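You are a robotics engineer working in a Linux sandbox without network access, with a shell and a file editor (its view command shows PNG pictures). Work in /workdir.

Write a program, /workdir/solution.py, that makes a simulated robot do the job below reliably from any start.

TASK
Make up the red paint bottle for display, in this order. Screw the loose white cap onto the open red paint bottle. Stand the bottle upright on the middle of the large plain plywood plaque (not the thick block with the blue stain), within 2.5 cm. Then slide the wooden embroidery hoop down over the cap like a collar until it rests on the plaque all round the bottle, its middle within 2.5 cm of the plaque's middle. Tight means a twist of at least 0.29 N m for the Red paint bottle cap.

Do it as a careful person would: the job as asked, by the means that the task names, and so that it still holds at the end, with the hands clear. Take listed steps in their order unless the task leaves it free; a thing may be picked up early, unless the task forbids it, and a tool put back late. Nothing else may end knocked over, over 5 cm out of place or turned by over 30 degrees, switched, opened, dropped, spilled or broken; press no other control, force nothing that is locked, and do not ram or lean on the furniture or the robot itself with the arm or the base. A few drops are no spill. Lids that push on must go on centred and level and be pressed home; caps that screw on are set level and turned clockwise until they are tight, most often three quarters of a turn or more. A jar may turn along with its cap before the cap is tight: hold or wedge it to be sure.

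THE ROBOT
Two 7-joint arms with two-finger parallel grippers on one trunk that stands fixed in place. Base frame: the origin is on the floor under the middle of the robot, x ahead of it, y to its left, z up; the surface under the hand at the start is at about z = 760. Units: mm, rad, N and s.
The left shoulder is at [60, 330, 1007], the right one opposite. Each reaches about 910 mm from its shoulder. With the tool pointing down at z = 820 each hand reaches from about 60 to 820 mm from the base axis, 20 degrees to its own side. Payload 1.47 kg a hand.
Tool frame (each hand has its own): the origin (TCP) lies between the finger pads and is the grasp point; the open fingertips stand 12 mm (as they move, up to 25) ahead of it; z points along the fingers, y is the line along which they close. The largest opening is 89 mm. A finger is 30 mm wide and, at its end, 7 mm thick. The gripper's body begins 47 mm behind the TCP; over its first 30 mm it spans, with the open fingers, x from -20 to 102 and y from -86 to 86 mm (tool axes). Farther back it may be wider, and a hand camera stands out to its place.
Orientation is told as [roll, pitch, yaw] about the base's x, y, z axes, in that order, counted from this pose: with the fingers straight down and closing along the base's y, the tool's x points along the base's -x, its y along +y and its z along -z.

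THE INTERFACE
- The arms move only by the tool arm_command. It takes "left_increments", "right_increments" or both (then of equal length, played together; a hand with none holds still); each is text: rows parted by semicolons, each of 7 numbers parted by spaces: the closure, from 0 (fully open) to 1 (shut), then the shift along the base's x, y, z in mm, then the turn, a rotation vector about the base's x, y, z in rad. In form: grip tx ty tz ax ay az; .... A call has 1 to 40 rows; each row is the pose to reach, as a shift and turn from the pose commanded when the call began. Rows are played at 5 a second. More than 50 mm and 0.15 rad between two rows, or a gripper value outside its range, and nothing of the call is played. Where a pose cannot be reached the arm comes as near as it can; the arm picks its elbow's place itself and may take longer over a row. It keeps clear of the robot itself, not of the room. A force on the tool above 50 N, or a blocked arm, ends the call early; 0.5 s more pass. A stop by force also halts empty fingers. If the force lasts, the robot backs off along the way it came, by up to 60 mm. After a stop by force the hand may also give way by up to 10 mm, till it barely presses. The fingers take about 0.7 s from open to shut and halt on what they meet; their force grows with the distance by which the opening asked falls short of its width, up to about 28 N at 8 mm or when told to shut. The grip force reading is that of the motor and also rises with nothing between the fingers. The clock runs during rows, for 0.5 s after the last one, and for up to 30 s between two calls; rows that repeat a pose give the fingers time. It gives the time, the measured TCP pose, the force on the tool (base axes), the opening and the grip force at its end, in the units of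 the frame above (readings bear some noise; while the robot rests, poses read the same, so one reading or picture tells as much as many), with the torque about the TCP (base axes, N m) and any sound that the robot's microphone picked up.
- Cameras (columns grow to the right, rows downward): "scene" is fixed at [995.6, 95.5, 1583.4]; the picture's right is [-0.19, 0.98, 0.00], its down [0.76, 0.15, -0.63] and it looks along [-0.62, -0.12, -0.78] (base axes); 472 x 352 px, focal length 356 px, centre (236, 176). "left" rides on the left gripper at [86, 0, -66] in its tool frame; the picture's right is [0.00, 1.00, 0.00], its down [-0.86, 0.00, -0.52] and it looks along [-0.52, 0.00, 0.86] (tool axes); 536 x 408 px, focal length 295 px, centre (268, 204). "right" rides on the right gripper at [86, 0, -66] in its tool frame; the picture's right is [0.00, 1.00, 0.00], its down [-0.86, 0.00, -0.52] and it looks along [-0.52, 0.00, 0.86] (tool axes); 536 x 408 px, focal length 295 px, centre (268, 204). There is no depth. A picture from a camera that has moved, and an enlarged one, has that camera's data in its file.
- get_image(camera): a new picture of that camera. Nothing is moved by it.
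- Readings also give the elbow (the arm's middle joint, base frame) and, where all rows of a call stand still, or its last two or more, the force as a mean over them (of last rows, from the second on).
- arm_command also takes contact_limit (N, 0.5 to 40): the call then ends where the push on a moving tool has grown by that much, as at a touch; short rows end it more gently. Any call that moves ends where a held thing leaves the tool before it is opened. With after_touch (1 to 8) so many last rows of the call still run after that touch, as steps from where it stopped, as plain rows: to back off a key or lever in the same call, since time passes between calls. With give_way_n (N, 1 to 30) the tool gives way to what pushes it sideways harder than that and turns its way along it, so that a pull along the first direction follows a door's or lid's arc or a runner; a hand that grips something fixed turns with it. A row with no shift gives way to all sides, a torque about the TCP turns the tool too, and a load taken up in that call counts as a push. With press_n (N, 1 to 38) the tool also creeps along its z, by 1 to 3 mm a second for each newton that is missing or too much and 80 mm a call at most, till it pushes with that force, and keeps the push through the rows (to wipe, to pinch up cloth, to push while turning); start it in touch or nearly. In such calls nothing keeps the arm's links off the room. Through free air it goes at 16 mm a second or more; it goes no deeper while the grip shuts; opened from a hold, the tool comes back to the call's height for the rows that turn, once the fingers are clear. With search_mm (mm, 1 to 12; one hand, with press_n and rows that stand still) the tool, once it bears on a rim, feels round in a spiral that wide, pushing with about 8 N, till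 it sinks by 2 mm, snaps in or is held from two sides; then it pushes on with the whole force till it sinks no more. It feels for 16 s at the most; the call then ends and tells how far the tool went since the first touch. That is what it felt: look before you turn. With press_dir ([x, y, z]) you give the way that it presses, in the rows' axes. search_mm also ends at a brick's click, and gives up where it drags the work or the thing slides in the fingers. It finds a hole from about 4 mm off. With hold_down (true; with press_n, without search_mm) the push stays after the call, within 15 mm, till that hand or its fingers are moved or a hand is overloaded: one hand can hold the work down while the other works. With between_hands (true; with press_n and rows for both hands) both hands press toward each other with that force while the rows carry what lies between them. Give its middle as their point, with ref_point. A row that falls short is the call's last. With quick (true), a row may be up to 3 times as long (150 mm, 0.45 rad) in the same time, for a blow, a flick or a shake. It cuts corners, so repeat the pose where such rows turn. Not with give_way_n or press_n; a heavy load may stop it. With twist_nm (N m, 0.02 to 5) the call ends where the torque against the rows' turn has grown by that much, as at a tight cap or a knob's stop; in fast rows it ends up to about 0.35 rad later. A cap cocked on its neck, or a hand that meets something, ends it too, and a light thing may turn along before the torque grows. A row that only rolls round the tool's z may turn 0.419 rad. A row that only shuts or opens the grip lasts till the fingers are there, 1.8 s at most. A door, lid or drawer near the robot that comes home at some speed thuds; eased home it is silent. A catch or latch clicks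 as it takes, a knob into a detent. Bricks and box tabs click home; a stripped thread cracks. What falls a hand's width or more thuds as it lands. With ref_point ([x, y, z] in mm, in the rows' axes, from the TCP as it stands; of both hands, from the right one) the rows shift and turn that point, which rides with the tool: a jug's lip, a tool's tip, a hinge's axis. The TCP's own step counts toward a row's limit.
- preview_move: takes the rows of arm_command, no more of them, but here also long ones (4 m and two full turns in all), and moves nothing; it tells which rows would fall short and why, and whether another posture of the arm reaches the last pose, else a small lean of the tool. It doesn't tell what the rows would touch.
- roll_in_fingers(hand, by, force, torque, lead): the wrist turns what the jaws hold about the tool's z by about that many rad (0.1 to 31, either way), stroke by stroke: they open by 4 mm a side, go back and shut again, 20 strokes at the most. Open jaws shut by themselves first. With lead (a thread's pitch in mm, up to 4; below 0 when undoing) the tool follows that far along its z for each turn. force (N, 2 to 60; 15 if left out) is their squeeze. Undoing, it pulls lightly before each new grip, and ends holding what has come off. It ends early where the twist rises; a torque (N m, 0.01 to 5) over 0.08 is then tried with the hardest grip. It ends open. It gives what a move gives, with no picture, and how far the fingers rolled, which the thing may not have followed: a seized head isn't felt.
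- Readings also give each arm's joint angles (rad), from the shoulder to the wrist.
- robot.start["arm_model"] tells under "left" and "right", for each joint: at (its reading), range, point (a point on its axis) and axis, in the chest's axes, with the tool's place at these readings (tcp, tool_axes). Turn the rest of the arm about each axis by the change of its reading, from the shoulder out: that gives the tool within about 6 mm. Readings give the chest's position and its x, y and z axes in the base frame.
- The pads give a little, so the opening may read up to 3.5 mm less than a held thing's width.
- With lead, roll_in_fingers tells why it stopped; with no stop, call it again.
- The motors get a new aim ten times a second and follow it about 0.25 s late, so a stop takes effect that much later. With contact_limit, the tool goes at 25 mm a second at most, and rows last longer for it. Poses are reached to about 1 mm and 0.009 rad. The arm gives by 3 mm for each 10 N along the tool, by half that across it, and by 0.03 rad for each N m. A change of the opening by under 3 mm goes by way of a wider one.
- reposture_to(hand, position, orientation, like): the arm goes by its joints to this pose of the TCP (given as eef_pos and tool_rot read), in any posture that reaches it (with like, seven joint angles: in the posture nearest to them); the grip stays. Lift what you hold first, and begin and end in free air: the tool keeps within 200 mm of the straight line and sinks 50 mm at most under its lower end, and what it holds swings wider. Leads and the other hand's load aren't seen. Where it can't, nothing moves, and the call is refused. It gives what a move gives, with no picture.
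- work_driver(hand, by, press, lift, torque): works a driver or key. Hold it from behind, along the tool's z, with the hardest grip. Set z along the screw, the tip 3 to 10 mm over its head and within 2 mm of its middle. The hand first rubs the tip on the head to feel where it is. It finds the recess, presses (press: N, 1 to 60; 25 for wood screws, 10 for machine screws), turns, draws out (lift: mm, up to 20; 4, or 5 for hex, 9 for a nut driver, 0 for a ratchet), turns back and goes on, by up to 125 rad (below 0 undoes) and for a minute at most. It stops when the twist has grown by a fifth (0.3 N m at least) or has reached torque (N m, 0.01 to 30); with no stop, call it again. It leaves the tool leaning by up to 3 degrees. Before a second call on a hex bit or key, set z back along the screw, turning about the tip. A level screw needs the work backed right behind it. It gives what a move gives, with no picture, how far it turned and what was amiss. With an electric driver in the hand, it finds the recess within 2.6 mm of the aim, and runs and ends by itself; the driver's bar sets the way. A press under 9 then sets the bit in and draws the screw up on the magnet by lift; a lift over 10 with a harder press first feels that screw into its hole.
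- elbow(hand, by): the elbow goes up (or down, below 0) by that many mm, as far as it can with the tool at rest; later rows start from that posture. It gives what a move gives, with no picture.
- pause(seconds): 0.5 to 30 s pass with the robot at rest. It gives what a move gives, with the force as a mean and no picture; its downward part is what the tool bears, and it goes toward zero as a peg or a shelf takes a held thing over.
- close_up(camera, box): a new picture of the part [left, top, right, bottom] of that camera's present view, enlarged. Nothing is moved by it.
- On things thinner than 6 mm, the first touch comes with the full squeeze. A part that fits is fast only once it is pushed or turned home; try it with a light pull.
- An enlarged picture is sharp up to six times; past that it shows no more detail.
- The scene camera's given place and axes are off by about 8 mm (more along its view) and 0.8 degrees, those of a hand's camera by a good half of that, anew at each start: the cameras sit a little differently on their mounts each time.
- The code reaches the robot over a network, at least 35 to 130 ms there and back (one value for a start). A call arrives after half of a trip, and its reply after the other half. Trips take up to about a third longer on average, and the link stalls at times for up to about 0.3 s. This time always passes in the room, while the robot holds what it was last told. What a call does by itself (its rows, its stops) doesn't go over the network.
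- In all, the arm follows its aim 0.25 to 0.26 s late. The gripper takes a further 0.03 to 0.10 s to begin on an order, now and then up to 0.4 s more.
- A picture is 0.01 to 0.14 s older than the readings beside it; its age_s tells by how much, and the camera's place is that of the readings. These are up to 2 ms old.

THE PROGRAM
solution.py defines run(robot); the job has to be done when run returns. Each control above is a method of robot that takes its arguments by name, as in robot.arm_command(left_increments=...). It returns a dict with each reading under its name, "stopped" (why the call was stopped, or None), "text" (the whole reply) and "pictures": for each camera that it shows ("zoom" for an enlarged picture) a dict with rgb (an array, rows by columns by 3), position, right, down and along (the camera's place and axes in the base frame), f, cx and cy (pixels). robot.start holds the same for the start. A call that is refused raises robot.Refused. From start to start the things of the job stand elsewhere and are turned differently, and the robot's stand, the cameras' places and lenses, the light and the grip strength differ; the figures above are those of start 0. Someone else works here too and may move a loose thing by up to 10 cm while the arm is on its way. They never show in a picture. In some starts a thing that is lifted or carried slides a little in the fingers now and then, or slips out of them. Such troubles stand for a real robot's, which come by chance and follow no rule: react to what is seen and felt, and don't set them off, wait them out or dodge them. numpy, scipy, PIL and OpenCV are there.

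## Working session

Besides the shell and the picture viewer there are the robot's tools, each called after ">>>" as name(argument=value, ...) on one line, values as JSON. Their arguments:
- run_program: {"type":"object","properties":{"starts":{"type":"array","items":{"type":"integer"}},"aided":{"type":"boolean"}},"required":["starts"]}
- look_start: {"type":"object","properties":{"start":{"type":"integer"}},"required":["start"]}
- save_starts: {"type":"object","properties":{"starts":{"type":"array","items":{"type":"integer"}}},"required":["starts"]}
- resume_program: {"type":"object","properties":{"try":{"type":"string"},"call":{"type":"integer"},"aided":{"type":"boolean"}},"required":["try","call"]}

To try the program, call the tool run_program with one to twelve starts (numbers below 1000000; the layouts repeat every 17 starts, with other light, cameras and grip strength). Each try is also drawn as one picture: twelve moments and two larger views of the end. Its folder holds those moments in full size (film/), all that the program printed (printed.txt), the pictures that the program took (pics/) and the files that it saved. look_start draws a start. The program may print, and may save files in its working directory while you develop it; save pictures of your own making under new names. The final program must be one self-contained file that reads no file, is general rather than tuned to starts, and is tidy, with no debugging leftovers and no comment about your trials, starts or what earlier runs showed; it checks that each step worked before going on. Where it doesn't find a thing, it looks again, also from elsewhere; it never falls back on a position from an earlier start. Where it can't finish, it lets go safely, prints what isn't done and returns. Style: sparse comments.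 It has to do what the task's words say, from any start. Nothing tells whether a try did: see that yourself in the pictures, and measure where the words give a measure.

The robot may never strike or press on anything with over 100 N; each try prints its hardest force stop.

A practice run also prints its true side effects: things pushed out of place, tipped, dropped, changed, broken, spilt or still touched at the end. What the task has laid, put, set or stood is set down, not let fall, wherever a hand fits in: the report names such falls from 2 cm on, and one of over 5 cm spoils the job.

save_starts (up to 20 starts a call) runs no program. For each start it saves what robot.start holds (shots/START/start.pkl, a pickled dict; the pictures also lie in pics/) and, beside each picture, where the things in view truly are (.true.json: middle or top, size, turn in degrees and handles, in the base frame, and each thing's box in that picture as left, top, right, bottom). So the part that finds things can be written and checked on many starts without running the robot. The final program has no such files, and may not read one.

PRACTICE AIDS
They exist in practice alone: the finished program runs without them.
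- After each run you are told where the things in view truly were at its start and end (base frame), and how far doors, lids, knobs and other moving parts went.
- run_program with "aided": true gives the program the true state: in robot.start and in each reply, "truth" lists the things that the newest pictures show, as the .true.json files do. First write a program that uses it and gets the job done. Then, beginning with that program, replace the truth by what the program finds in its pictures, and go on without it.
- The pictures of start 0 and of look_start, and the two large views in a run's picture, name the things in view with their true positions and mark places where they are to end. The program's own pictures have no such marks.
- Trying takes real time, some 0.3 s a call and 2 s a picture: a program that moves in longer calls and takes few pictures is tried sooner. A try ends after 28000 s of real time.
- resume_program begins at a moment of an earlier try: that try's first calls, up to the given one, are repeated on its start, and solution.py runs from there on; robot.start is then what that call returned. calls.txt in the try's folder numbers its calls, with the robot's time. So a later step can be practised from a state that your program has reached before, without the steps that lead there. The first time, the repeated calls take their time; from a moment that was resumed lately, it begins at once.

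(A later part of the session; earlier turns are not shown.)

```bash
cd /workdir; sed -n 331,700p dev/src/f_job.py
```

```text
                hand.go(p - back * R[:, 2], R)
        if standing:
            hand.go(p, R, speed=60)
            hand.open(WIDTHS[kind] + 12)
        else:
            hand.go(p + 16 * UP, R, speed=60)
            hand.settle(p + 16 * UP, R, 1.0)
            if not hand.touch(-30 * UP):
                raise Retry(f"the fingers found nothing to rest on beside the {kind}")
            hand.shift((0.7 + (tip_reach(WIDTHS[kind]) - tip_reach(opening)) * np.cos(grip.tilt)) * UP)
        self.placed.discard(kind)
        if not hand.shut(WIDTHS[kind]):
            raise Retry(f"the fingers did not get hold of the {kind}")
        hand.note_load(thing.moved(R[:, 1] * ((hand.p + R @ grip.inside - thing.middle) @ R[:, 1])))
        return hand

    def put_down(self, hand, z):
        """Lower the load till it is felt to rest, with the TCP at about this height, and let go."""
        if hand.p[2] > z + 16:
            self.carry(hand, at_height(hand.p, z + 14), speed=60)
        met = hand.touch((z - 22 - hand.p[2]) * UP, 2.5)
        self.check_load(hand)
        if not met:
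            raise Retry(f"the {hand.load.kind} found nothing to rest on")
        thing, spare = hand.carried, SPARE[hand.load.kind]
        hand.open(hand.grip_width + 7)
        hand.open(hand.grip_width + 0.7 * spare)
        hand.shift(-45 * hand.R[:, 2], speed=60)
        hand.open()
        hand.shift((45 - STANDOFF) * hand.R[:, 2])
        poses = resting(thing.kind, self.eyes.floor(thing.middle), thing.capped)
        self.things[thing.kind] = max(poses, key=lambda pose: pose.axis @ thing.axis)

    def look_at_result(self, kind, hand):
        if not self.eyes.locate(self.eyes.close_views(hand)[0], kind):
            raise Retry(f"the {kind} did not stay where it was put")

    def relocate(self, kind, suits=lambda thing: True, make_room=True):
        """Take a thing to a free spot within easy reach, or else a neighbour that is in the way."""
        thing = self.things[kind]
        found = self.plan.relocation(thing, suits)
        if found is None:
            for name in set(self.things) - self.placed - {kind, "plaque"} if make_room else ():
                if gap(thing.balls, self.things[name].balls) < 40:
                    return self.relocate(name, make_room=False)
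            raise GiveUp(f"no hand can bring the {kind} within easy reach")
        move, shift = found
        path = np.vstack([thing.moved(shift * t).balls for t in np.linspace(0, 1, 12)])
        clear = gap(path, np.vstack(self.plan.obstacles(kind))) > 8
        hand = self.pick(kind, move)
        p, R = grip_pose(thing.middle + shift, move.grip, move.end, move.grip.end_tilt)
        self.haul(hand, p, R, 4 if clear and kind == "bottle" else 28)
        self.put_down(hand, p[2])
        self.look_at_result(kind, hand)

    def tip_up(self, kind):
        """Turn a fallen bottle or cap a quarter turn toward upright."""
        thing, move = self.things[kind], self.plan.tipping(self.things[kind])
        if move is None:
            return self.relocate(kind, self.plan.tipping)
        goal = self.eyes.floor(thing.middle) + (MIDDLES[kind] if thing.lying else RADII[kind]) * UP
        hand = self.pick(kind, move)
        azimuth, middle = hand.azimuth, at_height(hand.carried.middle, goal[2] + 20)
        self.carry(hand, hand.p + middle - hand.carried.middle)
        for tilt in np.linspace(move.grip.tilt, move.grip.end_tilt, 3)[1:]:
            self.carry(hand, *grip_pose(middle, move.grip, azimuth, tilt))
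        hand.origin = hand.p - 20 * UP, hand.R
        self.put_down(hand, hand.p[2] - 20)
        self.look_at_result(kind, hand)

    def let_go(self):
        """Put back what is still held, open the hands and stand clear."""
        for hand in sorted(self.hands, key=lambda hand: -hand.p[2]):
            try:
                if hand.gripping:
                    self.haul(hand, *hand.origin, 20)
                    self.put_down(hand, hand.origin[0][2])
            except Retry:
                if hand.gripping:
                    hand.touch(-150 * UP, 3, 25)
            if hand.p[2] < TABLE + 150:
                hand.open(hand.width + 20)
                hand.shift(15 * UP - 65 * hand.R[:, 2], speed=80)
            hand.open()
        self.park()

    # Capping

    def hold_bottle(self, azimuth, q):
        hand, back = self.left, 25 * UP - 70 * heading(azimuth)
        self.attempt = "bottle", hand, azimuth
        hand.open()
        p, R = side_pose(self.things["bottle"], azimuth)
        hand.travel(p + back + 120 * UP, R, q)
        hand.go(side_pose(self.confirm("bottle", hand, 30), azimuth)[0] + back, R)
        p, _ = side_pose(self.confirm("bottle", hand, 10), azimuth)
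        hand.go(p + back / 2, R, speed=80)
        if hand.move(p, R, speed=25, contact_limit=4):
            raise Retry("the left hand met something on its way to the bottle")
        bottle = self.confirm("bottle", hand, 8)
        hand.settle(*side_pose(bottle, azimuth), 1.0)
        hand.open(WIDTHS["bottle"] + 10)
        if not hand.shut(WIDTHS["bottle"]):
            raise Retry("the left hand did not get hold of the bottle")
        self.things["bottle"] = bottle.moved(R[:, 1] * ((hand.p - bottle.p) @ R[:, 1]))

    def take_cap(self, cap, R):
        """Come down on a cap from above and grip it."""
        hand, p = self.right, cap.p + CAP_GRIP * UP
        hand.go(p + 22 * UP, R)
        if hand.move(p, R, speed=25, contact_limit=4):
            raise Retry("the right hand met something on its way to the cap")
        hand.settle(p, R)
        if not hand.shut(WIDTHS["cap"]):
            raise Retry("the right hand did not get hold of the cap")
        hand.note_load(cap.moved(R[:, 1] * ((hand.p - cap.p) @ R[:, 1])))

    def fetch_cap(self, plan):
        """Take the cap from the table and hold it a little above the neck."""
        hand, R = self.right, aim(plan.pick)
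        self.attempt = "cap", hand, plan.pick
        hand.open(52)
        hand.travel(self.things["cap"].p + (CAP_GRIP + STANDOFF) * UP, R, plan.q_right)
        self.take_cap(self.confirm("cap", hand, 20), R)
        over, R = self.things["bottle"].p + (BOTTLE_H + CAP_GRIP + 35) * UP, aim(plan.azimuth)
        try:
            self.haul(hand, at_height(over, hand.p[2]), R, 16)
            self.carry(hand, over, R)
            self.place_load(hand, self.confirm("bottle", hand, 8).p + (BOTTLE_H + 9) * UP, speed=60)
        finally:
            self.eyes.bottle_states = (0.0, LOOSE_H)

    def retake_cap(self, plan):
        """Grip a cap that sits loose on the neck."""
        hand, R = self.right, aim(plan.azimuth)
        hand.open(52)
        hand.travel(self.things["bottle"].p + (BOTTLE_H + 90) * UP, R, plan.q_right)
        self.take_cap(self.cap_on_neck(self.right, self.left), R)

    def cap_on_neck(self, *hands):
        cap = Thing("cap", self.things["bottle"].p + (BOTTLE_H - 6) * UP)
        views, (x, y, _) = self.eyes.close_views(*hands), np.eye(3)
        freedom = motions(("shift", 3 * UP), ("turn", rad(4) * x), ("turn", rad(4) * y), ("shift", x), ("shift", y))
        shift, R, support, _ = fit(views, [view.hidden for view in views], cap.pieces, cap.middle, freedom)
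        if support < 0.6:
            raise Retry("the cap is not on the neck")
        return cap.moved(shift, R)

    def seat_cap(self):
        """Let the cap down over the neck until it sits on the thread."""
        hand, neck = self.right, self.things["bottle"].p + BOTTLE_H * UP
        for _ in range(4):
            self.measure_load(hand, self.left)
            if hand.carried.p[2] < neck[2] - 3:
                return
            hand.settle(*self.place_load(hand, neck + 4 * UP, speed=40), 0.5)
            hand.touch(-16 * UP, 4)
            self.check_load(hand)
            if hand.carried.p[2] > neck[2] - 3:
                hand.play([(1.0, (0, 0, 0), (0, 0, 0))] * 2, press_n=5, search_mm=4)
                self.check_load(hand)
        raise Retry("the cap did not go over the neck")

    def regrip(self, p, azimuth):
        """Let go of the cap and take it again at this pose."""
        hand = self.right
        d, w = p - hand.p, turn_between(hand.R, aim(azimuth))
        loose, n = 1 - (WIDTHS["cap"] + 9) / OPENING, int(norm(w) / 0.14) + 1
        rows = [(loose, (0, 0, 0), (0, 0, 0))] * 2
        rows += [(loose, d * k / n, w * k / n) for k in range(1, n + 1)] + [(loose, d, w)]
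        hand.play(rows + [(1.0, d, w)] * 3)
        if abs(hand.width - WIDTHS["cap"]) > 3.5:
            raise Retry("the cap is not on the neck")

    def screw_cap(self, azimuth):
        hand, seat, turned = self.right, self.right.carried.p, 0.0
        hand.load = None

        def angle():
            return wrap(bearing(hand.R[:, 0]) - azimuth)

        def stroke(by, **options):
            nonlocal turned
            before = angle()
            stopped = hand.shift(-UP * PITCH * by / (2 * np.pi), -UP * by, **options)
            turned += before - angle()
            return stopped

        def tighten():
            twists = [0.0]
            while twists[-1] < TWIST_AIM and angle() > -STROKE:
                stroke(np.clip((TWIST_AIM - twists[-1]) / 3, 0.04, 0.08), hold=3)
                twists.append(float(hand.reading("ft_torque")[2] - self.left.reading("ft_torque")[2]) / 2)
            return twists[-1] >= TWIST_AIM or np.median(twists[-5:]) > TIGHT + 0.03

        snug = stroke(STROKE, press_n=4, twist_nm=0.2, ref_point=(seat - hand.p).tolist())
        for _ in range(20):
            z = max(seat[2] - PITCH * turned / (2 * np.pi), self.things["bottle"].p[2] + CAPPED_H - CAP_H)
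            self.regrip(at_height(self.things["bottle"].p, z + CAP_GRIP), azimuth + STROKE)
            if snug and tighten():
                return
            snug = not snug and stroke(2 * STROKE, spin=0.5, twist_nm=0.2)
        raise Retry("the cap turns without getting tight")

    def cap_bottle(self):
        bottle = self.things["bottle"]
        holds = self.plan.holds(bottle)
        if not holds:
            return self.relocate("bottle", self.plan.holds)
        plan = holds[0] if bottle.capped else self.plan.capping(holds, self.things["cap"])
        if plan is None:
            return self.relocate("cap", lambda cap: self.plan.capping(holds, cap))
        self.right.park()
        self.hold_bottle(plan.azimuth, plan.q_left)
        if bottle.capped:
            self.retake_cap(plan)
        else:
            self.fetch_cap(plan)
        self.seat_cap()
        self.screw_cap(plan.azimuth)
        self.right.open(50)
        self.right.shift(70 * UP, speed=80)
        cap = self.cap_on_neck(self.right, self.left)
        if cap.p[2] - bottle.p[2] > CAPPED_H - CAP_H + 3 or cap.tilt > rad(9):
            raise Retry("the cap is not down on its seat")
        self.tight, self.eyes.bottle_states = True, (CAPPED_H,)
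        self.things["bottle"] = Thing("bottle", self.things["bottle"].p, capped=CAPPED_H)
        self.things.pop("cap", None)
        self.right.park()
        self.left.open()
        self.left.shift(25 * UP - 70 * heading(plan.azimuth), speed=100)
        self.left.rise(TABLE + 190)

    # Making up the display

    def check_placing(self, kind, hand):
        """Look at what has been set on the plaque; it counts if it rests level near its middle."""
        view = self.eyes.close_views(hand)[0]
        if not (self.eyes.locate(view, kind) and self.eyes.locate(view, "plaque")):
            raise Retry(f"the {kind} did not stay on the plaque")
        thing = self.things[kind]
        if apart(thing.p, self.top) < CENTRED[kind] and thing.tilt < rad(4):
            self.placed.add(kind)

    def stand_bottle(self):
        move = self.plan.move(self.things["bottle"], self.top + MIDDLES["bottle"] * UP)
        if move is None:
            return self.relocate("bottle")
        hand = self.pick("bottle", move)
        for _ in range(3):
            p, R = grip_pose(self.top + MIDDLES["bottle"] * UP, move.grip, move.end, LEAN)
            self.haul(hand, p - 95 * heading(move.end), R, 17)
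            self.follow_plaque(hand)
            self.measure_load(hand)
            self.place_load(hand, self.top + 17 * UP)
            plaque = self.eyes.track(self.eyes.close_views(hand)[0], self.things["plaque"])
            if plaque and apart(plaque.p, self.top) < 4:
                break
        else:
            raise Retry("the plaque does not stay in its place")
        self.measure_load(hand)
        self.place_load(hand, self.top + 10 * UP, speed=60)
        self.put_down(hand, hand.p[2] - 10)
        self.check_placing("bottle", hand)

    def collar(self):
        move = self.plan.move(self.things["hoop"], self.top + TUBE_R * UP, CROSSING)
        if move is None:
            return self.relocate("hoop")
        hand = self.pick("hoop", move)

        def hover(spot, height, **options):
            self.measure_load(hand)
            self.place_load(hand, at_height(spot, self.top[2] + height), **options)

        if apart(hand.carried.p, self.things["bottle"].p) < HOOP_R - BOTTLE_R:
            self.carry(hand, hand.p + 20 * UP, speed=60)
        else:
            self.draw_near(hand, *grip_pose(self.top + TUBE_R * UP, move.grip, move.end, LEAN), 30)
            hover(hand.carried.p, CROSSING)
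            hover(self.top, CROSSING, azimuth=move.end)
            self.follow_plaque(hand)
            if apart(hand.carried.p, self.top) > 6:
                hover(self.top, CROSSING)
            views = self.eyes.close_views(hand, self.other(hand))
            if not (any(self.eyes.locate(view, "bottle") for view in views) and self.in_place("bottle")):
                raise Retry("the bottle is no longer on the middle of the plaque")
        hover(self.top, 16, speed=50)
        hover(self.top, 9, speed=50)
        self.put_down(hand, hand.p[2] - 9)
        self.check_placing("hoop", hand)

    def in_place(self, kind):
        thing = self.things[kind]
        return kind in self.placed and thing.upright and apart(thing.p, self.top) < 20

    def step(self):
        """Do the next thing that is still to be done; false once there is none."""
        bottle, hoop = self.things["bottle"], self.things["hoop"]
        if not self.in_place("bottle") and (apart(hoop.p, self.top) < HOOP_R + 45 and self.tight
                                            or apart(hoop.p, bottle.middle) < HOOP_R + BOTTLE_R):
            self.relocate("hoop")
        elif not bottle.upright:
            self.tip_up("bottle")
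        elif not self.tight:
            if bottle.capped or self.things["cap"].upright:
                self.cap_bottle()
            else:
                self.tip_up("cap")
        elif not self.in_place("bottle"):
            self.placed.discard("hoop")
            self.stand_bottle()
        elif not self.in_place("hoop"):
            self.collar()
        else:
            self.park()
            self.survey(("bottle", "hoop"))
            if not (self.in_place("bottle") and self.in_place("hoop")):
                raise Retry("the display has shifted")
            return False
        return True

    def undone(self):
        steps = (("screwing on the cap", self.tight), ("standing the bottle on the plaque", "bottle" in self.placed),
                 ("laying the hoop round it", "hoop" in self.placed))
        return ", ".join(name for name, done in steps if not done) or "the last check"

    def do(self):
        self.survey()
        troubled = False
        for _ in range(MOST_STEPS):
            try:
                if troubled:
                    self.let_go()
                    self.survey()
                    troubled = False
                if not self.step():
                    return
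            except Retry as trouble:
                print(f"Trouble: {trouble}.")
                if self.attempt:
                    self.plan.failures.append((*self.attempt, 0.1 if isinstance(trouble, Slip) else 0.5))
                troubled, self.attempt = True, None
        raise GiveUp("too many goes have failed")


def run(robot):
    job = Job(robot)
    try:
        job.do()
        print("The bottle is capped, stands on the plaque and wears the hoop.")
    except (GiveUp, Retry) as reason:
        print(f"Stopped because {reason}. Not done: {job.undone()}.")
        try:
            job.let_go()
        except Retry as trouble:
            print(f"The hands are not clear: {trouble}.")
```

```bash
cd /workdir; cat dev/src/c_view.py dev/src/d_things.py
```

```text
# Colour layers are brightness, redness and woodiness. An edge's sense weighs inside minus outside;
# its last number weighs a step of either sign, for white parts, whose shade depends on the light.
SENSES = {"red": (-0.3, 1, 0, 0), "wood": (0, 0, 1, 0), "dark": (-1, 0, 0, 0),
          "white": (0, -0.5, 0, 1.5), "rim": (0, 0, 0, 1.5)}
SPACING = 3.0


class View:
    """One picture, in colour layers, with its camera's place."""

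    def __init__(self, picture, position=None, axes=None):
        self.position = np.array(picture["position"] if position is None else position, float)
        self.axes = np.array([picture[k] for k in ("right", "down", "along")]) if axes is None else axes
        self.f, self.centre = picture["f"], np.array([picture["cx"], picture["cy"]]) - 0.5
        rgb = blur(picture["rgb"].astype(np.float32), 0.6) + 8
        grey = rgb.mean(axis=2)
        plain = (grey > 0.6 * np.percentile(grey, 90)) & (np.ptp(rgb, axis=2) < 0.25 * grey)
        r, g, b = (rgb / np.median(rgb[plain] if plain.any() else rgb[0], axis=0)).transpose(2, 0, 1)
        wood = np.clip((g - b) / (g + b) / 0.16, -0.3, 1.2)
        red = np.tanh(((r - g) / (r + g) - 0.08 * wood) / 0.25)
        self.layers = np.dstack([np.log((r + g + b) / 3), red, wood])
        self.hidden = np.zeros(grey.shape, np.uint8)

    def project(self, points):
        local = (points - self.position) @ self.axes.T
        return self.centre + self.f * local[..., :2] / np.maximum(local[..., 2:], 5)

    def sample(self, image, uv, outside=0, smooth=True):
        if not uv.size:
            return np.zeros(uv.shape[:2] + image.shape[2:], image.dtype)
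        return cv2.remap(image, np.clip(uv, -9, 9999).astype(np.float32), None,
                         cv2.INTER_LINEAR if smooth else cv2.INTER_NEAREST, borderValue=outside)

    def cover(self, pieces):
        """A mask of what is hidden already or lies behind these pieces."""
        mask = np.zeros_like(self.hidden)
        for points, _ in pieces:
            paint(mask, self.project(points), 1)
        return grow(mask, 3) | self.hidden

    def hide(self, balls):
        depths = (balls[:, :3] - self.position) @ self.axes[2]
        for (u, v), radius, depth in zip(self.project(balls[:, :3]), balls[:, 3], depths):
            if depth > 2 * radius:
                cv2.circle(self.hidden, (round(u), round(v)), round(self.f * radius / depth), 1, -1)

    def bare(self, spots):
        """Which of these spots show as empty table."""
        light, red, wood = blur(self.layers, 1.0).transpose(2, 0, 1)
        odd = (np.hypot(*np.gradient(light)) > 0.025) | (light < -0.6) | (red > 0.25) | (np.abs(wood) > 0.3)
        odd = grow(odd.astype(np.uint8) | self.hidden, 4)
        return self.sample(odd, self.project(spots[None]), 1, smooth=False)[0] == 0

    def share(self, thing, hidden):
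        """How much of a thing is in sight."""
        return 1 - float(self.sample(hidden, self.project(thing.balls[None, :, :3]), 1, smooth=False).mean())

    def outline(self, pieces, hidden):
        """Points on the visible outline of convex pieces, with outward picture normals and senses."""
        names, labels, found = list(SENSES), np.zeros_like(hidden), []
        for points, sense in sorted(pieces, key=lambda piece: -norm(piece[0].mean(0) - self.position)):
            uv, label = self.project(points), names.index(sense) + 1
            paint(labels, uv, label)
            hull = cv2.convexHull(uv.astype(np.float32), returnPoints=False).ravel()
            hull = np.r_[hull, hull[0]]
            steps = np.diff(uv[hull], axis=0)
            length = np.r_[0, np.cumsum(norm(steps, axis=1) + 1e-9)]
            s = np.arange(0.5, min(length[-1], 3000), SPACING)
            along = steps[np.searchsorted(length, s) - 1]
            found.append(np.column_stack([*(np.interp(s, length, points[hull, i]) for i in range(3)),
                                          along[:, ::-1] * (1, -1) / norm(along, axis=1)[:, None],
                                          np.full(len(s), label)]))
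        found = np.vstack(found)
        across = self.project(found[:, :3])[:, None] + found[:, None, 3:5] * np.array([-1.5, 2.0])[:, None]
        inner, outer = self.sample(labels, across, smooth=False).T
        seen = ~self.sample(hidden, across, 1, smooth=False).any(axis=1)
        found = found[seen & (inner == found[:, 5]) & (outer != found[:, 5])]
        return found[:, :3], found[:, 3:5], np.array(list(SENSES.values()))[found[:, 5].astype(int) - 1]

    def measure(self, pieces, hidden, pivot, freedom, reach):
        """For each outline point: its travel per freedom, the edge strengths across it, its share in mm."""
        points, normals, senses = self.outline(pieces, hidden)
        uv = self.project(points)
        moves = freedom[:3].T[:, None] + np.cross(freedom[3:].T[:, None], points - pivot)
        slopes = ((self.project(points + moves / 100) - uv) * normals).sum(axis=2).T * 100
        steps = np.arange(-2 * reach - 2, 2 * reach + 3) / 2
        profile = self.sample(self.layers, uv[:, None] + normals[:, None] * steps[:, None], (np.nan,) * 3)
        drop = np.nan_to_num(profile[:, :-4] - profile[:, 4:])
        strength = np.einsum("nkc,nc->nk", np.dstack([drop, np.abs(drop[..., 0])]), senses)
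        return slopes, strength, SPACING * (points - self.position) @ self.axes[2] / self.f


def blur(image, sigma):
    return cv2.GaussianBlur(image, (0, 0), sigma)


def grow(image, radius):
    return cv2.dilate(image, cv2.getStructuringElement(cv2.MORPH_ELLIPSE, (2 * round(radius) + 1,) * 2))


def paint(image, uv, value):
    hull = cv2.convexHull(np.round(np.clip(uv, -3000, 3000) * 16).astype(np.int32))
    cv2.fillConvexPoly(image, hull, value, shift=4)


def vote(slopes, strength):
    """The values of the first three freedoms that put most outline points on edges."""
    slopes = slopes[:, :3]
    sizes = np.sqrt((slopes ** 2).mean(axis=0))
    step = max(1.0, (np.prod(5 * sizes + 1) / 6000) ** (1 / len(sizes)))
    grid = np.meshgrid(*(np.linspace(-2.5, 2.5, 2 * int(2.5 * size / step) + 3) for size in sizes))
    grid = np.stack(grid, -1).reshape(-1, len(sizes))
    wide = ndimage.maximum_filter1d(np.sqrt(np.clip(strength - 0.02, 0, 0.4)), 2 * int(step) + 1)
    wide[:, [0, -1]] = 0
    index = np.clip(np.round(2 * grid @ slopes.T).astype(int) + wide.shape[1] // 2, 0, wide.shape[1] - 1)
    votes = wide[np.arange(len(wide)), index].mean(axis=1)
    return grid[np.argmax(votes * (1 - 0.03 * norm(grid, axis=1)))]


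def motions(*columns):
    """The freedoms of a fit, from ("shift" or "turn", vector of its likely size)."""
    return np.array([[*v, 0, 0, 0] if what == "shift" else [0, 0, 0, *v] for what, v in columns], float).T


def fit(views, hidden, pieces, pivot, freedom):
    """The rigid motion about the pivot that lays the pieces' outlines on the edges in the views.

    Gives the shift, the turn, the share of the outline that has an edge, and that outline's length.
    """
    x = np.zeros(freedom.shape[1])
    for stage, reach in enumerate((70, 9, 6, 4, 3, 3)):
        shift, R = freedom[:3] @ x, turn(freedom[3:] @ x)
        moved = [((points - pivot) @ R.T + pivot + shift, sense) for points, sense in pieces]
        slopes, strength, size = map(np.concatenate, zip(*(
            view.measure(moved, mask, pivot + shift, freedom, reach) for view, mask in zip(views, hidden))))
        if len(size) < 8:
            return shift, R, 0.0, 0.0
        if stage == 0:
            x[:3] = vote(slopes, strength)
            continue
        offsets = np.arange(-2 * reach, 2 * reach + 1) / 2
        peaks = strength * (strength >= ndimage.maximum_filter1d(strength, 3))
        best = np.argmax((peaks * np.exp(-2 * (offsets / reach) ** 2))[:, 1:-1], axis=1) + 1
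        a, b, c = (strength[np.arange(len(size)), best + k] for k in (-1, 0, 1))
        offset = offsets[best] + np.clip((c - a) / np.maximum(2 * b - a - c, 1e-6), -1, 1) / 4
        clear = np.clip((b - 0.03) / 0.12, 0, 1) * (b >= np.maximum(a, c))
        step = np.zeros_like(x)
        for width in (reach / 2, reach / 4, 1, 1):
            weight = clear / (1 + ((offset - slopes @ step) / width) ** 2) / 2
            step = np.linalg.solve((slopes.T * weight) @ slopes + np.eye(len(x)),
                                   slopes.T @ (weight * offset) - x)
        x += step
    on_edge = (clear > 0.1) & (np.abs(offset - slopes @ step) < np.maximum(1.5, 2 / size))
    return freedom[:3] @ x, turn(freedom[3:] @ x), float(on_edge.mean()), float(size.sum())


def box(xs, ys, zs):
    return np.array([(x, y, z) for x in xs for y in ys for z in zs], float)


def rings(*profile, n=32):
    a = np.arange(n) * 2 * np.pi / n
    return np.vstack([np.column_stack([r * np.cos(a), r * np.sin(a), np.full(n, h)]) for h, r in profile])


def fingertips(width):
    """The ends of both fingers in the tool's axes, as convex pieces."""
    pieces = []
    for s in (-1, 1):
        pad, back = s * (width / 2 + np.array([0, 3])), s * (width / 2 + np.array([1.5, 7]))
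        pieces += [np.vstack([box((-14.6, 14), pad, (-36, -1.8)), box((-13.1, 12.5), pad, (-0.3,))]),
                   box((-10, 15), back, (-36, -1.0)), box((-10, 15), back + s, (-36, -17.2))]
    return [(points + tip_reach(width) * UP, "dark") for points in pieces]


def fingers(width):
    """Both whole fingers in the tool's axes, generously."""
    tip, w = tip_reach(width), width / 2
    return [(points * (1, s, 1), "dark") for s in (-1, 1)
            for points in (box((-15, 15.5), (w, w + 9), (-45, tip)), box((-15, 15.5), (w + 7, w + 14), (-45, tip - 30)),
                           np.vstack([box((-17, 19), (w + 8, w + 19), (tip - 42,)),
                                      box((-17, 19), (w + 3, w + 32), (tip - 65,))]))]


def hoop_shape():
    tube = rings((0, TUBE_R), n=10)[:, [0, 2, 1]] + (HOOP_R, 0, TUBE_R)
    cuts = [tube @ turn(UP * a).T for a in np.linspace(0, 2 * np.pi, 25)]
    return [(np.vstack(pair), "wood") for pair in zip(cuts, cuts[1:])]


def plaque_shape(corner=8.0):
    rim = rings((0, corner), (PLAQUE_H, corner), n=16) @ turn(UP * np.pi / 16).T
    return [(rim + np.sign(rim) * (*(np.array(PLAQUE_SIZE) / 2 - corner), 0), "wood")]


BODY = [(rings((0, BOTTLE_R - 1), (1.5, BOTTLE_R), (45, BOTTLE_R), (60.5, BOTTLE_R), (72.5, NECK_R)), "red")]
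CAP = rings((0, CAP_R), (CAP_H - 0.8, CAP_R), (CAP_H, CAP_R - 0.6))
SHAPES = {
    "bottle": BODY + [(rings((72.5, NECK_R), (BOTTLE_H - 0.3, NECK_R)), "red")],
    "cap": [(CAP, "white"), (rings((CAP_H - 0.2, CAP_R - 0.2)), "rim"), (rings((0, CAP_R)), "rim"),
            (rings((-0.1, CAP_R - 1.5)), "dark")],
    "hoop": hoop_shape(),
    "plaque": plaque_shape(),
}
MIDDLES = {"bottle": 42.0, "cap": CAP_H / 2, "hoop": TUBE_R, "plaque": PLAQUE_H / 2}
RADII = {"bottle": BOTTLE_R, "cap": CAP_R}


class Thing:
    """A thing's pose. The hoop's x axis points to its clasp; capped is a bottle's height with its cap on."""

    def __init__(self, kind, p, R=np.eye(3), capped=0.0):
        self.kind, self.p, self.R, self.capped = kind, np.array(p, float), R, capped
        self.axis, self.yaw = R[:, 2], bearing(R[:, 0])
        self.middle = self.p + MIDDLES[kind] * self.axis
        self.upright, self.lying = self.axis[2] > 0.7, abs(self.axis[2]) <= 0.7
        self.stance, self.seen_from = (self.upright, self.lying, capped), np.inf

    @property
    def pieces(self):
        shape = BODY + [(CAP + (self.capped - CAP_H) * UP, "white")] if self.capped else SHAPES[self.kind]
        return [(points @ self.R.T + self.p, sense) for points, sense in shape]

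    @property
    def balls(self):
        if self.kind == "bottle":
            shape = [(0, 0, z, BOTTLE_R + 1) for z in (15, 35, 55)] + [(0, 0, 78, 17)]
        elif self.kind == "cap":
            shape = [(*(7 * heading(a) + 6 * UP), 9) for a in range(6)]
        elif self.kind == "hoop":
            shape = [(*(HOOP_R * heading(a) + TUBE_R * UP), TUBE_R + 1) for a in np.arange(0, 6.28, 0.13)]
        else:
            shape = [(x, y, 0, 10) for x in range(-52, 53, 13) for y in range(-32, 33, 16)]
        shape = np.array(shape, float)
        return np.column_stack([shape[:, :3] @ self.R.T + self.p, shape[:, 3]])

    @property
    def tilt(self):
        return float(np.arccos(np.clip(self.axis[2], -1, 1)))

    def moved(self, shift, R=np.eye(3), pivot=None):
        pivot = self.middle if pivot is None else pivot
        return Thing(self.kind, R @ (self.p - pivot) + pivot + shift, R @ self.R, self.capped)


def resting(kind, spot, capped=0.0):
    """The poses in which a thing may rest with its middle over this spot of a level surface."""
    def pose(yaw, tilt, height):
        R = turn(UP * yaw) @ turn((0, tilt, 0))
        return Thing(kind, spot + height * UP - MIDDLES[kind] * R[:, 2], R, capped)

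    yaws = rad(np.arange(0, 180, 12)) if kind == "plaque" else [0.0]
    poses = [pose(yaw, 0, MIDDLES[kind]) for yaw in yaws]
    if kind in RADII:
        poses += [pose(yaw, np.pi / 2, RADII[kind]) for yaw in rad(np.arange(0, 360, 15))]
    return poses + [pose(0, np.pi, MIDDLES[kind])] * (kind == "cap")


def sketch(thing, eye, onto, shape, step):
    """The pattern that a thing should give in a picture laid flat."""
    image = np.zeros(shape, np.float32)
    pieces = sorted(thing.pieces, key=lambda piece: -norm(piece[0].mean(axis=0) - eye))
    if thing.kind != "cap":
        for points, sense in pieces:
            paint(image, onto(points), 1.0)
        around = grow(image, 10 / step) - grow(image, 2.5 / step)
        if thing.kind == "bottle":
            bands = [(rings((low, BOTTLE_R), (high, BOTTLE_R)) @ thing.R.T + thing.p, value)
                     for low, high, value in ((0, 9, 1.0), (9, 43, 0.4))]
            bands += [(points[(points - thing.middle) @ thing.axis > 0], 1.0 if sense == "red" else -0.7)
                      for points, sense in thing.pieces]
            for points, value in bands[::1 if (eye - thing.middle) @ thing.axis > 0 else -1]:
                paint(image, onto(points), value)
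        weight = 2.5 if thing.kind == "bottle" else 1.2
        return image / max(image[image > 0].sum(), 1) - weight * around / max(around.sum(), 1)
    points = thing.pieces[0][0]
    paint(image, onto(points * (1, 1, 0) + points[:, 2].min() * UP), -0.85)
    image = blur(image, 7 / step)
    paint(image, onto(points), -0.4)
    if thing.lying:
        for level, value in ((-2, -0.15), (5, 0.08)):
            paint(image, onto(points[points[:, 2] > thing.middle[2] + level]), value)
    inside, closed, _ = np.split(points, 3)
    if (eye - closed[0]) @ thing.axis > 0:
        paint(image, onto(closed), -0.23 if thing.lying else 0.1)
    elif (eye - inside[0]) @ thing.axis < 0:
        paint(image, onto(inside), -0.23 if thing.lying else -0.05)
        paint(image, onto(thing.p + 0.86 * (inside - thing.p)), -0.55)
    return image


def match(view, poses, radius, hidden, step):
    """Slide each pose over the table within the radius; gives each one's best score and shift."""
    origin, eye, kind = poses[0].middle, view.position, poses[0].kind

    def onto(points):
        return (eye + (points - eye) * (origin[2] - eye[2]) / np.minimum(points[:, 2:] - eye[2], -15)
                - origin)[:, :2] / step

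    extent = max(np.abs(onto(np.vstack([p for p, _ in pose.pieces]))).max() for pose in poses[::3])
    half, slack = int(min(extent + 13 / step, 80)), int(radius / step) + 1
    axis = np.arange(-half - slack, half + slack + 1) * step
    uv = view.project(origin + np.dstack([*np.meshgrid(axis, axis), np.zeros((len(axis),) * 2)]))
    seen = 1 - view.sample(hidden, uv, 1, smooth=False).astype(np.float32)
    light, red, wood = view.sample(view.layers, uv).transpose(2, 0, 1)
    red, wood = np.clip((red - 0.35) / 0.35, 0, 1), np.clip((wood - 0.3) / 0.35, 0, 1)
    if kind == "cap":
        floor = ndimage.binary_opening(np.pad(light < -0.7, 9, mode="edge"), np.ones((round(30 / step),) * 2))
        plain = seen * (1 - red) * (1 - wood) * (1 - grow(floor[9:-9, 9:-9].astype(np.uint8), 5 / step))
        light = np.maximum(light, np.percentile(light, 70) - 0.8)
        image = plain * (light - blur(light * plain, 14 / step) / (blur(plain, 14 / step) + 1e-3))
        energy, pixel = image ** 2 + 0.03 * (seen - plain), norm(origin - eye) / view.f / step
    else:
        image = seen * (red if kind == "bottle" else wood * (1 - red) * np.clip((light + 0.9) / 0.5, 0.4, 1))
    if np.abs(image).max() < 0.1:
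        return [(0.0, np.zeros(3))] * len(poses)
    results = []
    for pose in poses:
        pattern = sketch(pose, eye, lambda points: onto(points) + half, (2 * half + 1,) * 2, step)
        if kind == "cap":
            window = np.zeros_like(pattern)
            paint(window, onto(pose.pieces[0][0]) + half, 1.0)
            window = grow(window, 10 / step)
            pattern = window * (blur(pattern, max(0.6, 0.7 * pixel)) - blur(pattern, 14 / step))
        scores = cv2.matchTemplate(image, pattern, cv2.TM_CCORR)
        if kind == "cap":
            own, met = (pattern ** 2).sum(), np.maximum(cv2.matchTemplate(energy, window, cv2.TM_CCORR), 0)
            scores /= np.sqrt(own * (met + 0.08 * own)) * np.maximum(1, met / own / 3)
        _, score, _, (i, j) = cv2.minMaxLoc(scores)
        results.append((score, np.array([i - slack, j - slack, 0.0]) * step))
    return results
```

```bash
cd /workdir; cat dev/src/e_eyes.py dev/src/z_dev.py dev/src/z_fault.py
```

```text
KINDS = ("bottle", "plaque", "hoop", "cap")
LEAST_SCORE = {"bottle": 0.4, "plaque": 0.48, "hoop": 0.24, "cap": 0.62}
LEAST_SUPPORT = {"bottle": 0.56, "plaque": 0.68, "hoop": 0.52, "cap": 0.52}
LEAST_OUTLINE = {"bottle": 85, "plaque": 60, "hoop": 200, "cap": 55}
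MOUNT_PLAY = np.diag([3.5, 3.0, 5.0, 0.005, 0.005, 0.005])
CLOSE = 340.0
SPOTS = box(np.arange(200, 1000, 20), np.arange(-600, 601, 20), (TABLE,))


class Eyes:
    """The cameras, and what they have shown of the table."""

    def __init__(self, link, hands):
        self.link, self.hands = link, hands
        self.mounts, self.things, self.doubts = {}, {}, []
        self.bare = np.zeros(len(SPOTS), bool)
        self.bottle_states = (0.0,)

    def picture(self, camera):
        return self.link.call("get_image", camera=camera)["pictures"][camera]

    def hand_view(self, hand):
        picture = self.picture(hand.name)
        given = View(picture)
        place, axes = self.mounts.get(hand.name, (hand.R.T @ (given.position - hand.p), given.axes @ hand.R))
        if hand.name not in self.mounts and hand.width > OPENING - 1.5:
            # The open fingers show how the camera really sits on its mount.
            view = View(picture, place, axes)
            view.hidden[int(0.86 * len(view.hidden)):] = 1
            shift, R, support, _ = fit([view], [view.hidden], fingertips(OPENING), place, MOUNT_PLAY)
            if support > 0.8:
                place, axes = self.mounts[hand.name] = place - R.T @ shift, axes @ R
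        view = View(picture, hand.p + hand.R @ place, axes @ hand.R.T)
        view.hidden = view.cover([(points @ hand.R.T + hand.p, sense) for points, sense in fingers(hand.width)])
        return view

    def close_views(self, *hands):
        self.link.pause(0.5)
        return [self.hand_view(hand) for hand in hands]

    def all_views(self):
        """Both hands' views, then the scene's."""
        views = self.close_views(*self.hands) + [View(self.picture("scene"))]
        for view, owner in zip(views, (*self.hands, None)):
            for hand in self.hands:
                if hand is not owner:
                    view.hide(hand.balls)
            self.bare |= view.bare(SPOTS)
        return views

    @property
    def clutter(self):
        """Balls on what was never seen as empty table, the things of the job apart."""
        own = np.vstack([thing.balls for thing in self.things.values()])
        spots = SPOTS[~self.bare]
        spots = spots[norm(spots[:, None, :2] - own[None, :, :2], axis=2).min(axis=1) > 45]
        return np.column_stack([spots + 8 * UP, np.full(len(spots), 12.0)])

    def floor(self, p):
        """The spot of the plaque or the table under this point."""
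        plaque = self.things.get("plaque")
        on_plaque = plaque and (np.abs((p - plaque.p) @ plaque.R[:, :2]) < np.array(PLAQUE_SIZE) / 2).all()
        return at_height(p, TABLE + PLAQUE_H * bool(on_plaque))

    def mask(self, view, kind, searching=False):
        hiding = {"bottle": (), "plaque": ("bottle",) if searching else ("bottle", "hoop"),
                  "hoop": ("bottle", "plaque") if searching else ("bottle",), "cap": ("bottle",)}[kind]
        return view.cover([piece for name in hiding if name in self.things for piece in self.things[name].pieces])

    def poses(self, kind, spot):
        spot = at_height(spot, TABLE) if kind == "plaque" else self.floor(spot)
        return [pose for capped in (self.bottle_states if kind == "bottle" else (0.0,))
                for pose in resting(kind, spot, capped)]

    def rivals(self, view, thing):
        """The poses that one view can tell apart: which way up a thing is shows only in a cap from close by."""
        poses = self.poses(thing.kind, thing.middle)
        if thing.kind == "cap" and norm(thing.p - view.position) < CLOSE:
            return poses
        return [pose for pose in poses if pose.stance == thing.stance] or poses

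    def judge(self, views, poses, radius):
        """The one of these poses, shifted by up to the radius, that best explains the views, after its score."""
        kind, spot = poses[0].kind, poses[0].middle
        scores, weight, found = np.zeros(len(poses)), 0.06, []
        for view in views:
            mask = self.mask(view, kind, True)
            step = max(norm(spot - view.position) / 400, 0.7) * (1 if kind == "cap" else 1.5)
            _, shift = max(match(view, poses, radius, mask, 1.5 * step), key=lambda result: result[0])
            near = [pose.moved(shift) for pose in poses]
            results = match(view, near, 14, mask, step)
            seen = min(view.share(near[0], mask), view.share(poses[0], mask) + 0.3) ** 2
            scores += seen * np.array([score for score, _ in results])
            weight += seen
            found.append([(score * seen / step, pose.moved(shift)) for pose, (score, shift) in zip(near, results)])
        scores = scores / weight - [0.06 * pose.lying for pose in poses]
        best = int(np.argmax(scores))
        return scores[best], max((each[best] for each in found), key=lambda pair: pair[0])[1]

    def search(self, views, kind):
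        """The likeliest place of a thing on the whole table, or None."""
        masks, hits, spots = [self.mask(view, kind, True) for view in views], [], []
        for spot in box(np.arange(250, 1000, 120), np.arange(-600, 601, 120), (TABLE,)):
            poses = resting(kind, spot, self.bottle_states[-1] * (kind == "bottle"))
            for view, mask in zip(views, masks):
                results = match(view, poses[:1] + poses[1::2], 65, mask, 2.5 if kind == "cap" else 4)
                score, shift = max(results, key=lambda result: result[0])
                hits.append((score, spot + shift))
        for score, spot in sorted(hits, key=lambda hit: -hit[0]):
            if score > 0.1 and len(spots) < 6 and all(apart(spot, other) > 35 for other in spots):
                spots.append(spot)

        best, known = (-np.inf, None), self.things.get(kind)
        for spot in spots:
            score, thing = self.judge(views, self.poses(kind, spot), 35)
            score *= 0.8 ** min(self.doubted(thing), 2)
            if known and gap(thing.balls, self.clutter) > 10:
                score *= 1.35  # only a thing of the job can lie where no other thing was
            merit = score - 0.15 * (min(apart(thing.p, known.p) / 400, 1) if known else 0)
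            if score > LEAST_SCORE[kind] and merit > best[0]:
                best = merit, thing
        return best[1]

    def doubted(self, thing):
        """How often a close look has missed such a thing in this place."""
        return sum(apart(thing.p, other.p) < 25 for other in self.doubts if other.kind == thing.kind)

    def trace(self, view, thing):
        """The pose near this one whose outline lies best on the view's edges, after the share that does."""
        kind, (x, y, _) = thing.kind, np.eye(3)
        freedom = [("shift", (1.5 if kind == "cap" else 5) * axis) for axis in (x, y)]
        if kind == "plaque" or thing.lying:
            freedom += [("turn", rad(4) * UP)]
        if kind == "hoop" and "plaque" in self.things and apart(thing.p, self.things["plaque"].p) < 140:
            freedom += [("shift", 1.5 * UP), ("turn", rad(1.5) * x), ("turn", rad(1.5) * y)]
        shift, R, support, length = fit([view], [self.mask(view, kind)], thing.pieces, thing.middle, motions(*freedom))
        return support * (length > LEAST_OUTLINE[kind]), thing.moved(shift, R)

    def track(self, view, thing):
        """The exact pose of a thing that lies about where it is thought to, or None."""
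        kind, guesses, groups = thing.kind, [(1.0, thing)], {}
        if kind == "cap":
            for pose in self.rivals(view, thing):
                groups.setdefault(tuple(np.round(pose.axis)), []).append(pose)
            guesses = [self.judge([view], poses, 15) for poses in groups.values()]
        traced = [(score + 0.12 * (guess.axis @ thing.axis > 0.85), *self.trace(view, guess))
                  for score, guess in guesses if score > (0.35 if norm(thing.p - view.position) < CLOSE else 0.5)]
        _, support, thing = max(traced, key=lambda each: each[0] + each[1], default=(0, 0, None))
        if support < LEAST_SUPPORT[kind]:
            return None
        return with_clasp(view, self.mask(view, kind, True), thing) if kind == "hoop" else thing

    def locate(self, view, kind):
        """Look for a thing near its known place; true where it was found."""
        old = self.things[kind]
        new = self.track(view, old)
        if new is None:
            score, new = self.judge([view], self.rivals(view, old), 40)
            new = self.track(view, new) if score > 0.8 * LEAST_SCORE[kind] else None
        if new is None:
            return False
        new.seen_from = norm(new.p - view.position)
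        if new.seen_from < 1.6 * old.seen_from or apart(new.middle, old.middle) > 3 + new.seen_from / 60:
            self.things[kind] = new
        return True

    def find(self, views, kind):
        """Look for a thing in the hands' views and the scene's; true where a hand has measured it."""
        def measure():
            thing = self.things[kind]
            return any(self.locate(view, kind) for view in sorted(
                views[:-1], key=lambda view: norm(thing.p - view.position) / (view.share(thing, view.hidden) ** 2 + 0.01)))

        old = self.things.get(kind)
        if old and (kind == "cap" and old.seen_from > CLOSE or kind == "bottle" and (
                len(self.bottle_states) > 1 or not all(self.track(view, old) for view in views[:-1]))):
            score, new = self.judge(views, self.poses(kind, old.middle), 40)
            if score > LEAST_SCORE[kind] and (new.stance != old.stance or new.lying):
                self.things[kind] = new
        if old and not self.doubted(old) and measure():
            return True
        new = self.search(views, kind)
        if new is None:
            return False
        self.things[kind] = new
        found = measure()
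        if not found and any(norm(new.p - view.position) < CLOSE for view in views):
            self.doubts.append(new)
        return found

    def held(self, hand, *others):
        """Measure how the load really sits in the fingers; true where that could be seen."""
        views, thing = self.close_views(hand, *others), hand.carried
        across, ahead = hand.R[:, 1], np.cross(UP, hand.R[:, 1])
        masks, pivot, guesses = [0 * view.hidden for view in views], thing.middle, [(0, 0, 0)]
        if thing.kind == "hoop":
            masks, pivot = [self.mask(view, "hoop") for view in views], hand.p + 21 * hand.R[:, 2]
            guesses += [rad(a) * axis for a in (12, -12, 24, -24) for axis in (across, ahead)]
            freedom = [("shift", 3 * ahead), ("turn", rad(4) * across), ("turn", rad(3) * ahead), ("shift", 2 * UP)]
        elif thing.kind == "bottle":
            guesses += [rad(a) * across for a in (8, -8, 16, -16)]
            freedom = [("turn", rad(3) * across), ("shift", 3 * UP), ("shift", across), ("shift", ahead)]
        else:
            guesses += [rad(a) * across for a in (12, -12)]
            freedom = [("shift", 2.5 * ahead), ("shift", 2 * UP), ("turn", rad(3) * across), ("shift", across)]
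        for guess in guesses:
            start = thing.moved(0, turn(guess), pivot)
            shift, R, support, _ = fit(views, masks, start.pieces, pivot, motions(*freedom))
            if support > (0.7 if thing.kind == "cap" else 0.52):
                hand.note_load(start.moved(shift, R, pivot))
                return True
        return False


def with_clasp(view, mask, hoop):
    """The hoop turned so that its x axis points to the clasp, where that shows."""
    uv = view.project(rings(*((TUBE_R, HOOP_R + r) for r in (8, 10, 12, 21)), n=72) @ hoop.R.T + hoop.p)
    uv = uv.reshape(4, 72, 2)
    brass = np.clip(view.sample(view.layers, uv)[..., 2], 0, 1) * (1 - view.sample(mask, uv, 1, smooth=False))
    signs = ndimage.uniform_filter1d(brass[:3].mean(axis=0) - brass[3], 4, mode="wrap")
    if signs.max() < 0.3:
        return hoop
    return hoop.moved(0, turn(hoop.axis * (np.argmax(signs) - 0.5) * np.pi / 36))


# ---- dev harness ----
import pickle, time, traceback
np.set_printoptions(precision=1, suppress=True, linewidth=200)
NAMES = {'bottle': 'red paint bottle', 'cap': 'Red paint bottle cap', 'hoop': 'embroidery hoop', 'plaque': 'plywood plaque'}
DEV = dict(job=None, depth=0, n=0, calls=0, truth={}, fault=None)
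LOG = open('log.txt', 'w')


def log(*a):
    job = DEV['job']
    print(f"{job.link.now['time_s']:6.1f} #{DEV['calls']:3d}" if job else '', ' ' * DEV['depth'], *a, file=LOG, flush=True)


def show(x):
    if isinstance(x, Thing):
        t = DEV['truth'].get(NAMES[x.kind])
        s = f"<{x.kind}{'+' if x.capped else ''} {x.middle} tilt{np.degrees(x.tilt):.0f} yaw{np.degrees(x.yaw):.0f}"
        if t:
            c = np.array(t['centre'], float)
            if x.kind == 'hoop':
                c -= 3 * heading(rad(t['yaw'] + 90))
            s += f" ERR{x.middle - c} T{t.get('tilt')}" + (f" dyaw{np.degrees(wrap(x.yaw - rad(t['yaw'] + 90))):.0f}" if x.kind == 'hoop' else '')
        return s + '>'
    if isinstance(x, Hand):
        return x.name
    if isinstance(x, Move):
        return f"Move({x.cost:.2f} {x.hand.name} tilt{np.degrees(x.grip.tilt):.0f} {x.grip.inside} {np.degrees(x.begin):.0f}->{np.degrees(x.end):.0f})"
    if isinstance(x, Capping):
        return f"Capping({x.cost:.2f} az{np.degrees(x.azimuth):.0f} pick{np.degrees(x.pick):.0f})"
    if isinstance(x, np.ndarray):
        return str(x) if x.size < 8 else 'M'
    if isinstance(x, (list, tuple)):
        return '(' + ','.join(show(y) for y in x) + ')'
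    if isinstance(x, float):
        return f'{x:.2f}'
    return getattr(x, 'tag', 'view') if isinstance(x, View) else 'f' if callable(x) else str(x)


def spy(cls, name, after=None, enter=True):
    f = getattr(cls, name)

    def g(self, *a, **k):
        if enter:
            log(name, *map(show, a))
        DEV['depth'] += 1
        try:
            r = f(self, *a, **k)
        finally:
            DEV['depth'] -= 1
        if after:
            log(name, '=', show(r), show(after(self, *a)))
        return r
    setattr(cls, name, g)


_call, _hand_view, _fit = Link.call, Eyes.hand_view, fit


def call(self, control, **k):
    DEV['calls'] += 1
    if DEV['fault']:
        DEV['fault'](control, k)
    r = _call(self, control, **k)
    if control == 'get_image':
        DEV['pic'] = r['pictures'][k['camera']]
    for t in r.get('truth', []):
        DEV['truth'][t['name']] = t
    if r.get('stopped') or 'heard' in r['text'] or 'sound' in r['text'].lower():
        h = 'left' if 'left_increments' in k else 'right'
        log('  !', control, h, (r.get('stopped') or '')[:75], np.array(r[h + '_eef_pos']), np.array(r[h + '_ft_force']),
            [l for l in r['text'].split('\n') if 'sound' in l.lower() or 'heard' in l])
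    return r


_shift = Hand.shift


def shift(self, d=(0, 0, 0), w=(0, 0, 0), **k):
    p = self.p + d
    r = _shift(self, d, w, **k)
    if not r and norm(p - self.p) > 3.5 and 'press_n' not in k:
        log('  SHORT', self.name, np.array(d), self.p - p, np.round(self.reading('joint angles'), 2).tolist(), self.link.now['text'][:120].replace('\n', ' '))
    return r


Hand.shift = shift


def hand_view(self, hand):
    v = _hand_view(self, hand)
    DEV['n'] += 1
    v.tag = f"v{DEV['n']}{hand.name[0]}"
    ok, jpg = cv2.imencode('.png', DEV['pic']['rgb'])
    pickle.dump(dict(pic={k: x for k, x in DEV['pic'].items() if k != 'rgb'}, png=jpg, position=v.position, axes=v.axes, hand=hand.name, p=hand.p, R=hand.R,
                     width=hand.width, truth=dict(DEV['truth']), things={k: (t.p, t.R, t.capped) for k, t in self.things.items()},
                     load=hand.load and (hand.load.kind, hand.carried.p, hand.carried.R, hand.load.capped)), open(f"v{DEV['n']:03d}.pkl", 'wb'))
    return v


def fit(views, *a):
    r = _fit(views, *a)
    log('  fit', show(views), r[0], np.degrees(Rotation.from_matrix(r[1]).as_rotvec()), f'sup {r[2]:.2f} len {r[3]:.0f}')
    return r


Link.call, Eyes.hand_view = call, hand_view
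for _n in ('survey look_around confirm follow_plaque draw_near haul place_load pick put_down relocate tip_up let_go hold_bottle take_cap fetch_cap '
           'retake_cap seat_cap screw_cap unscrew_cap cap_bottle stand_bottle collar').split():
    if hasattr(Job, _n):
        spy(Job, _n)
spy(Job, 'cap_on_neck', lambda s, *a: '', False)
spy(Job, 'check_placing', lambda s, k, *a: (s.things[k].p - s.top, s.placed), False)
spy(Hand, 'shut', lambda s, *a: (s.width, s.p), False)
spy(Planner, 'move', lambda s, *a: a[0].kind, False)
spy(Planner, 'capping', lambda s, *a: '', False)
spy(Eyes, 'locate', lambda s, v, k: (v, s.things[k]), False)
spy(Eyes, 'search', lambda s, v, k: k, False)
spy(Eyes, 'find', lambda s, v, k: s.things.get(k), False)
spy(Eyes, 'held', lambda s, h, *a: h.carried, False)
_init = Job.__init__


def init(self, robot):
    _init(self, robot)
    DEV['job'] = self
    for t in robot.start.get('truth', []):
        DEV['truth'][t['name']] = t


Job.__init__ = init
_print = print


def print(*a, **k):
    _print(*a, **k)
    if 'file' not in k:
        log('PRINT', *a)


# ---- dev fault injection ----
import os, re
_m = re.search(r'start(\d+)', os.getcwd())
_key = None


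def fault_setup(job):
    s = job.link.now
    key = round(s['left_eef_pos'][0] + s['right_eef_pos'][1] + s['left_eef_pos'][2], 1)
    name = FAULTS.get(int(_m[1])) if _m else FAULTS.get(key, FAULTS.get('all'))
    log('FAULT', name, os.getcwd(), key)
    if not name:
        return
    state = dict(done=False)
    carry = Job.carry

    def drop(hand, tilt=0.0, axis=None, d=(0, 0, 0)):
        state['done'] = True
        log('INJECT drop', name)
        load = hand.load
        p, R = hand.p, hand.R
        if tilt or any(d):
            w = rad(tilt) * (hand.R[:, 1] if axis is None else axis)
            m = hand.carried.middle
            hand.move(m + d + turn(w) @ (p - m), turn(w) @ R)
        hand.open(hand.width + 25)
        hand.link.pause(1)
        hand.move(hand.p + 40 * UP - 30 * hand.R[:, 2])
        hand.play([(1.0, (0, 0, 0), (0, 0, 0))] * 2)
        hand.load = load
        job.check_load(hand)

    def faulty(self, hand, p, R=None, **k):
        t = hand.carried
        b = self.things['bottle']
        if not state['done']:
            z = t.p[2] - TABLE
            if t.kind == 'cap':
                if name == 'cap_high' and z > 85: drop(hand)
                if name == 'cap_high_tilt' and z > 85: drop(hand, 25)
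                if name == 'cap_neck' and z < 100 and apart(t.p, b.p) < 5: drop(hand)
                if name == 'cap_neck_off' and z < 100 and apart(t.p, b.p) < 5: drop(hand, d=(5, 2, 0))
                if name == 'cap_side' and z > 12: drop(hand, -65, d=(0, 0, 12))
            if t.kind == 'bottle' and t.capped:
                if name == 'bottle_low' and z > 20: drop(hand)
                if name == 'bottle_tilt' and z > 20 and apart(t.p, self.top) < 110: drop(hand, -30)
                if name == 'bottle_side' and z > 20 and apart(t.p, self.top) < 110: drop(hand, 30, heading(hand.azimuth))
                if name == 'bottle_edge' and z > 20 and apart(t.p, self.top) < 110: drop(hand, d=(self.top - t.p) * (.5, .5, 0))
                if name == 'bottle_plaque' and z > 20 and apart(t.p, self.top) < 10: drop(hand, -30)
            if t.kind == 'hoop':
                if name == 'hoop_near' and z > 100: drop(hand)
                if name == 'hoop_half' and z > 100: drop(hand, d=at_height(self.top - t.p, 0) * (1 - 62 / apart(self.top, t.p)))
                if name == 'hoop_third' and z > 100: drop(hand, d=at_height(self.top - t.p, 0) * (1 - 42 / apart(self.top, t.p)))
                if name == 'hoop_over' and z > 100 and apart(t.p, self.top) < 10: drop(hand)
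        return carry(self, hand, p, R, **k)
    Job.carry = faulty
    if name.startswith('cocked'):
        touch = Hand.touch

        def cocked(hand, d, *a):
            if not state['done'] and hand.load and hand.load.kind == 'cap':
                state['done'] = True
                log('INJECT cocked')
                w, t = rad(float(name[6:])) * hand.R[:, 1], hand.carried
                hand.move(t.p + 2 * UP + turn(w) @ (hand.p - t.p), turn(w) @ hand.R)
            return touch(hand, d, *a)
        Hand.touch = cocked
    if name.startswith('moved_'):
        kind = name[6:]
        f = {'plaque': 'stand_bottle', 'cap': 'cap_bottle', 'bottle': 'cap_bottle'}[kind]
        old = getattr(Job, f)

        def lie(self):
            if not state['done']:
                state['done'] = True
                self.things[kind] = self.things[kind].moved(np.array([-45., -60, 0]), turn(UP * .3))
            return old(self)
        setattr(Job, f, lie)


_init2 = Job.__init__


def init2(self, robot):
    _init2(self, robot)
    fault_setup(self)


Job.__init__ = init2
```

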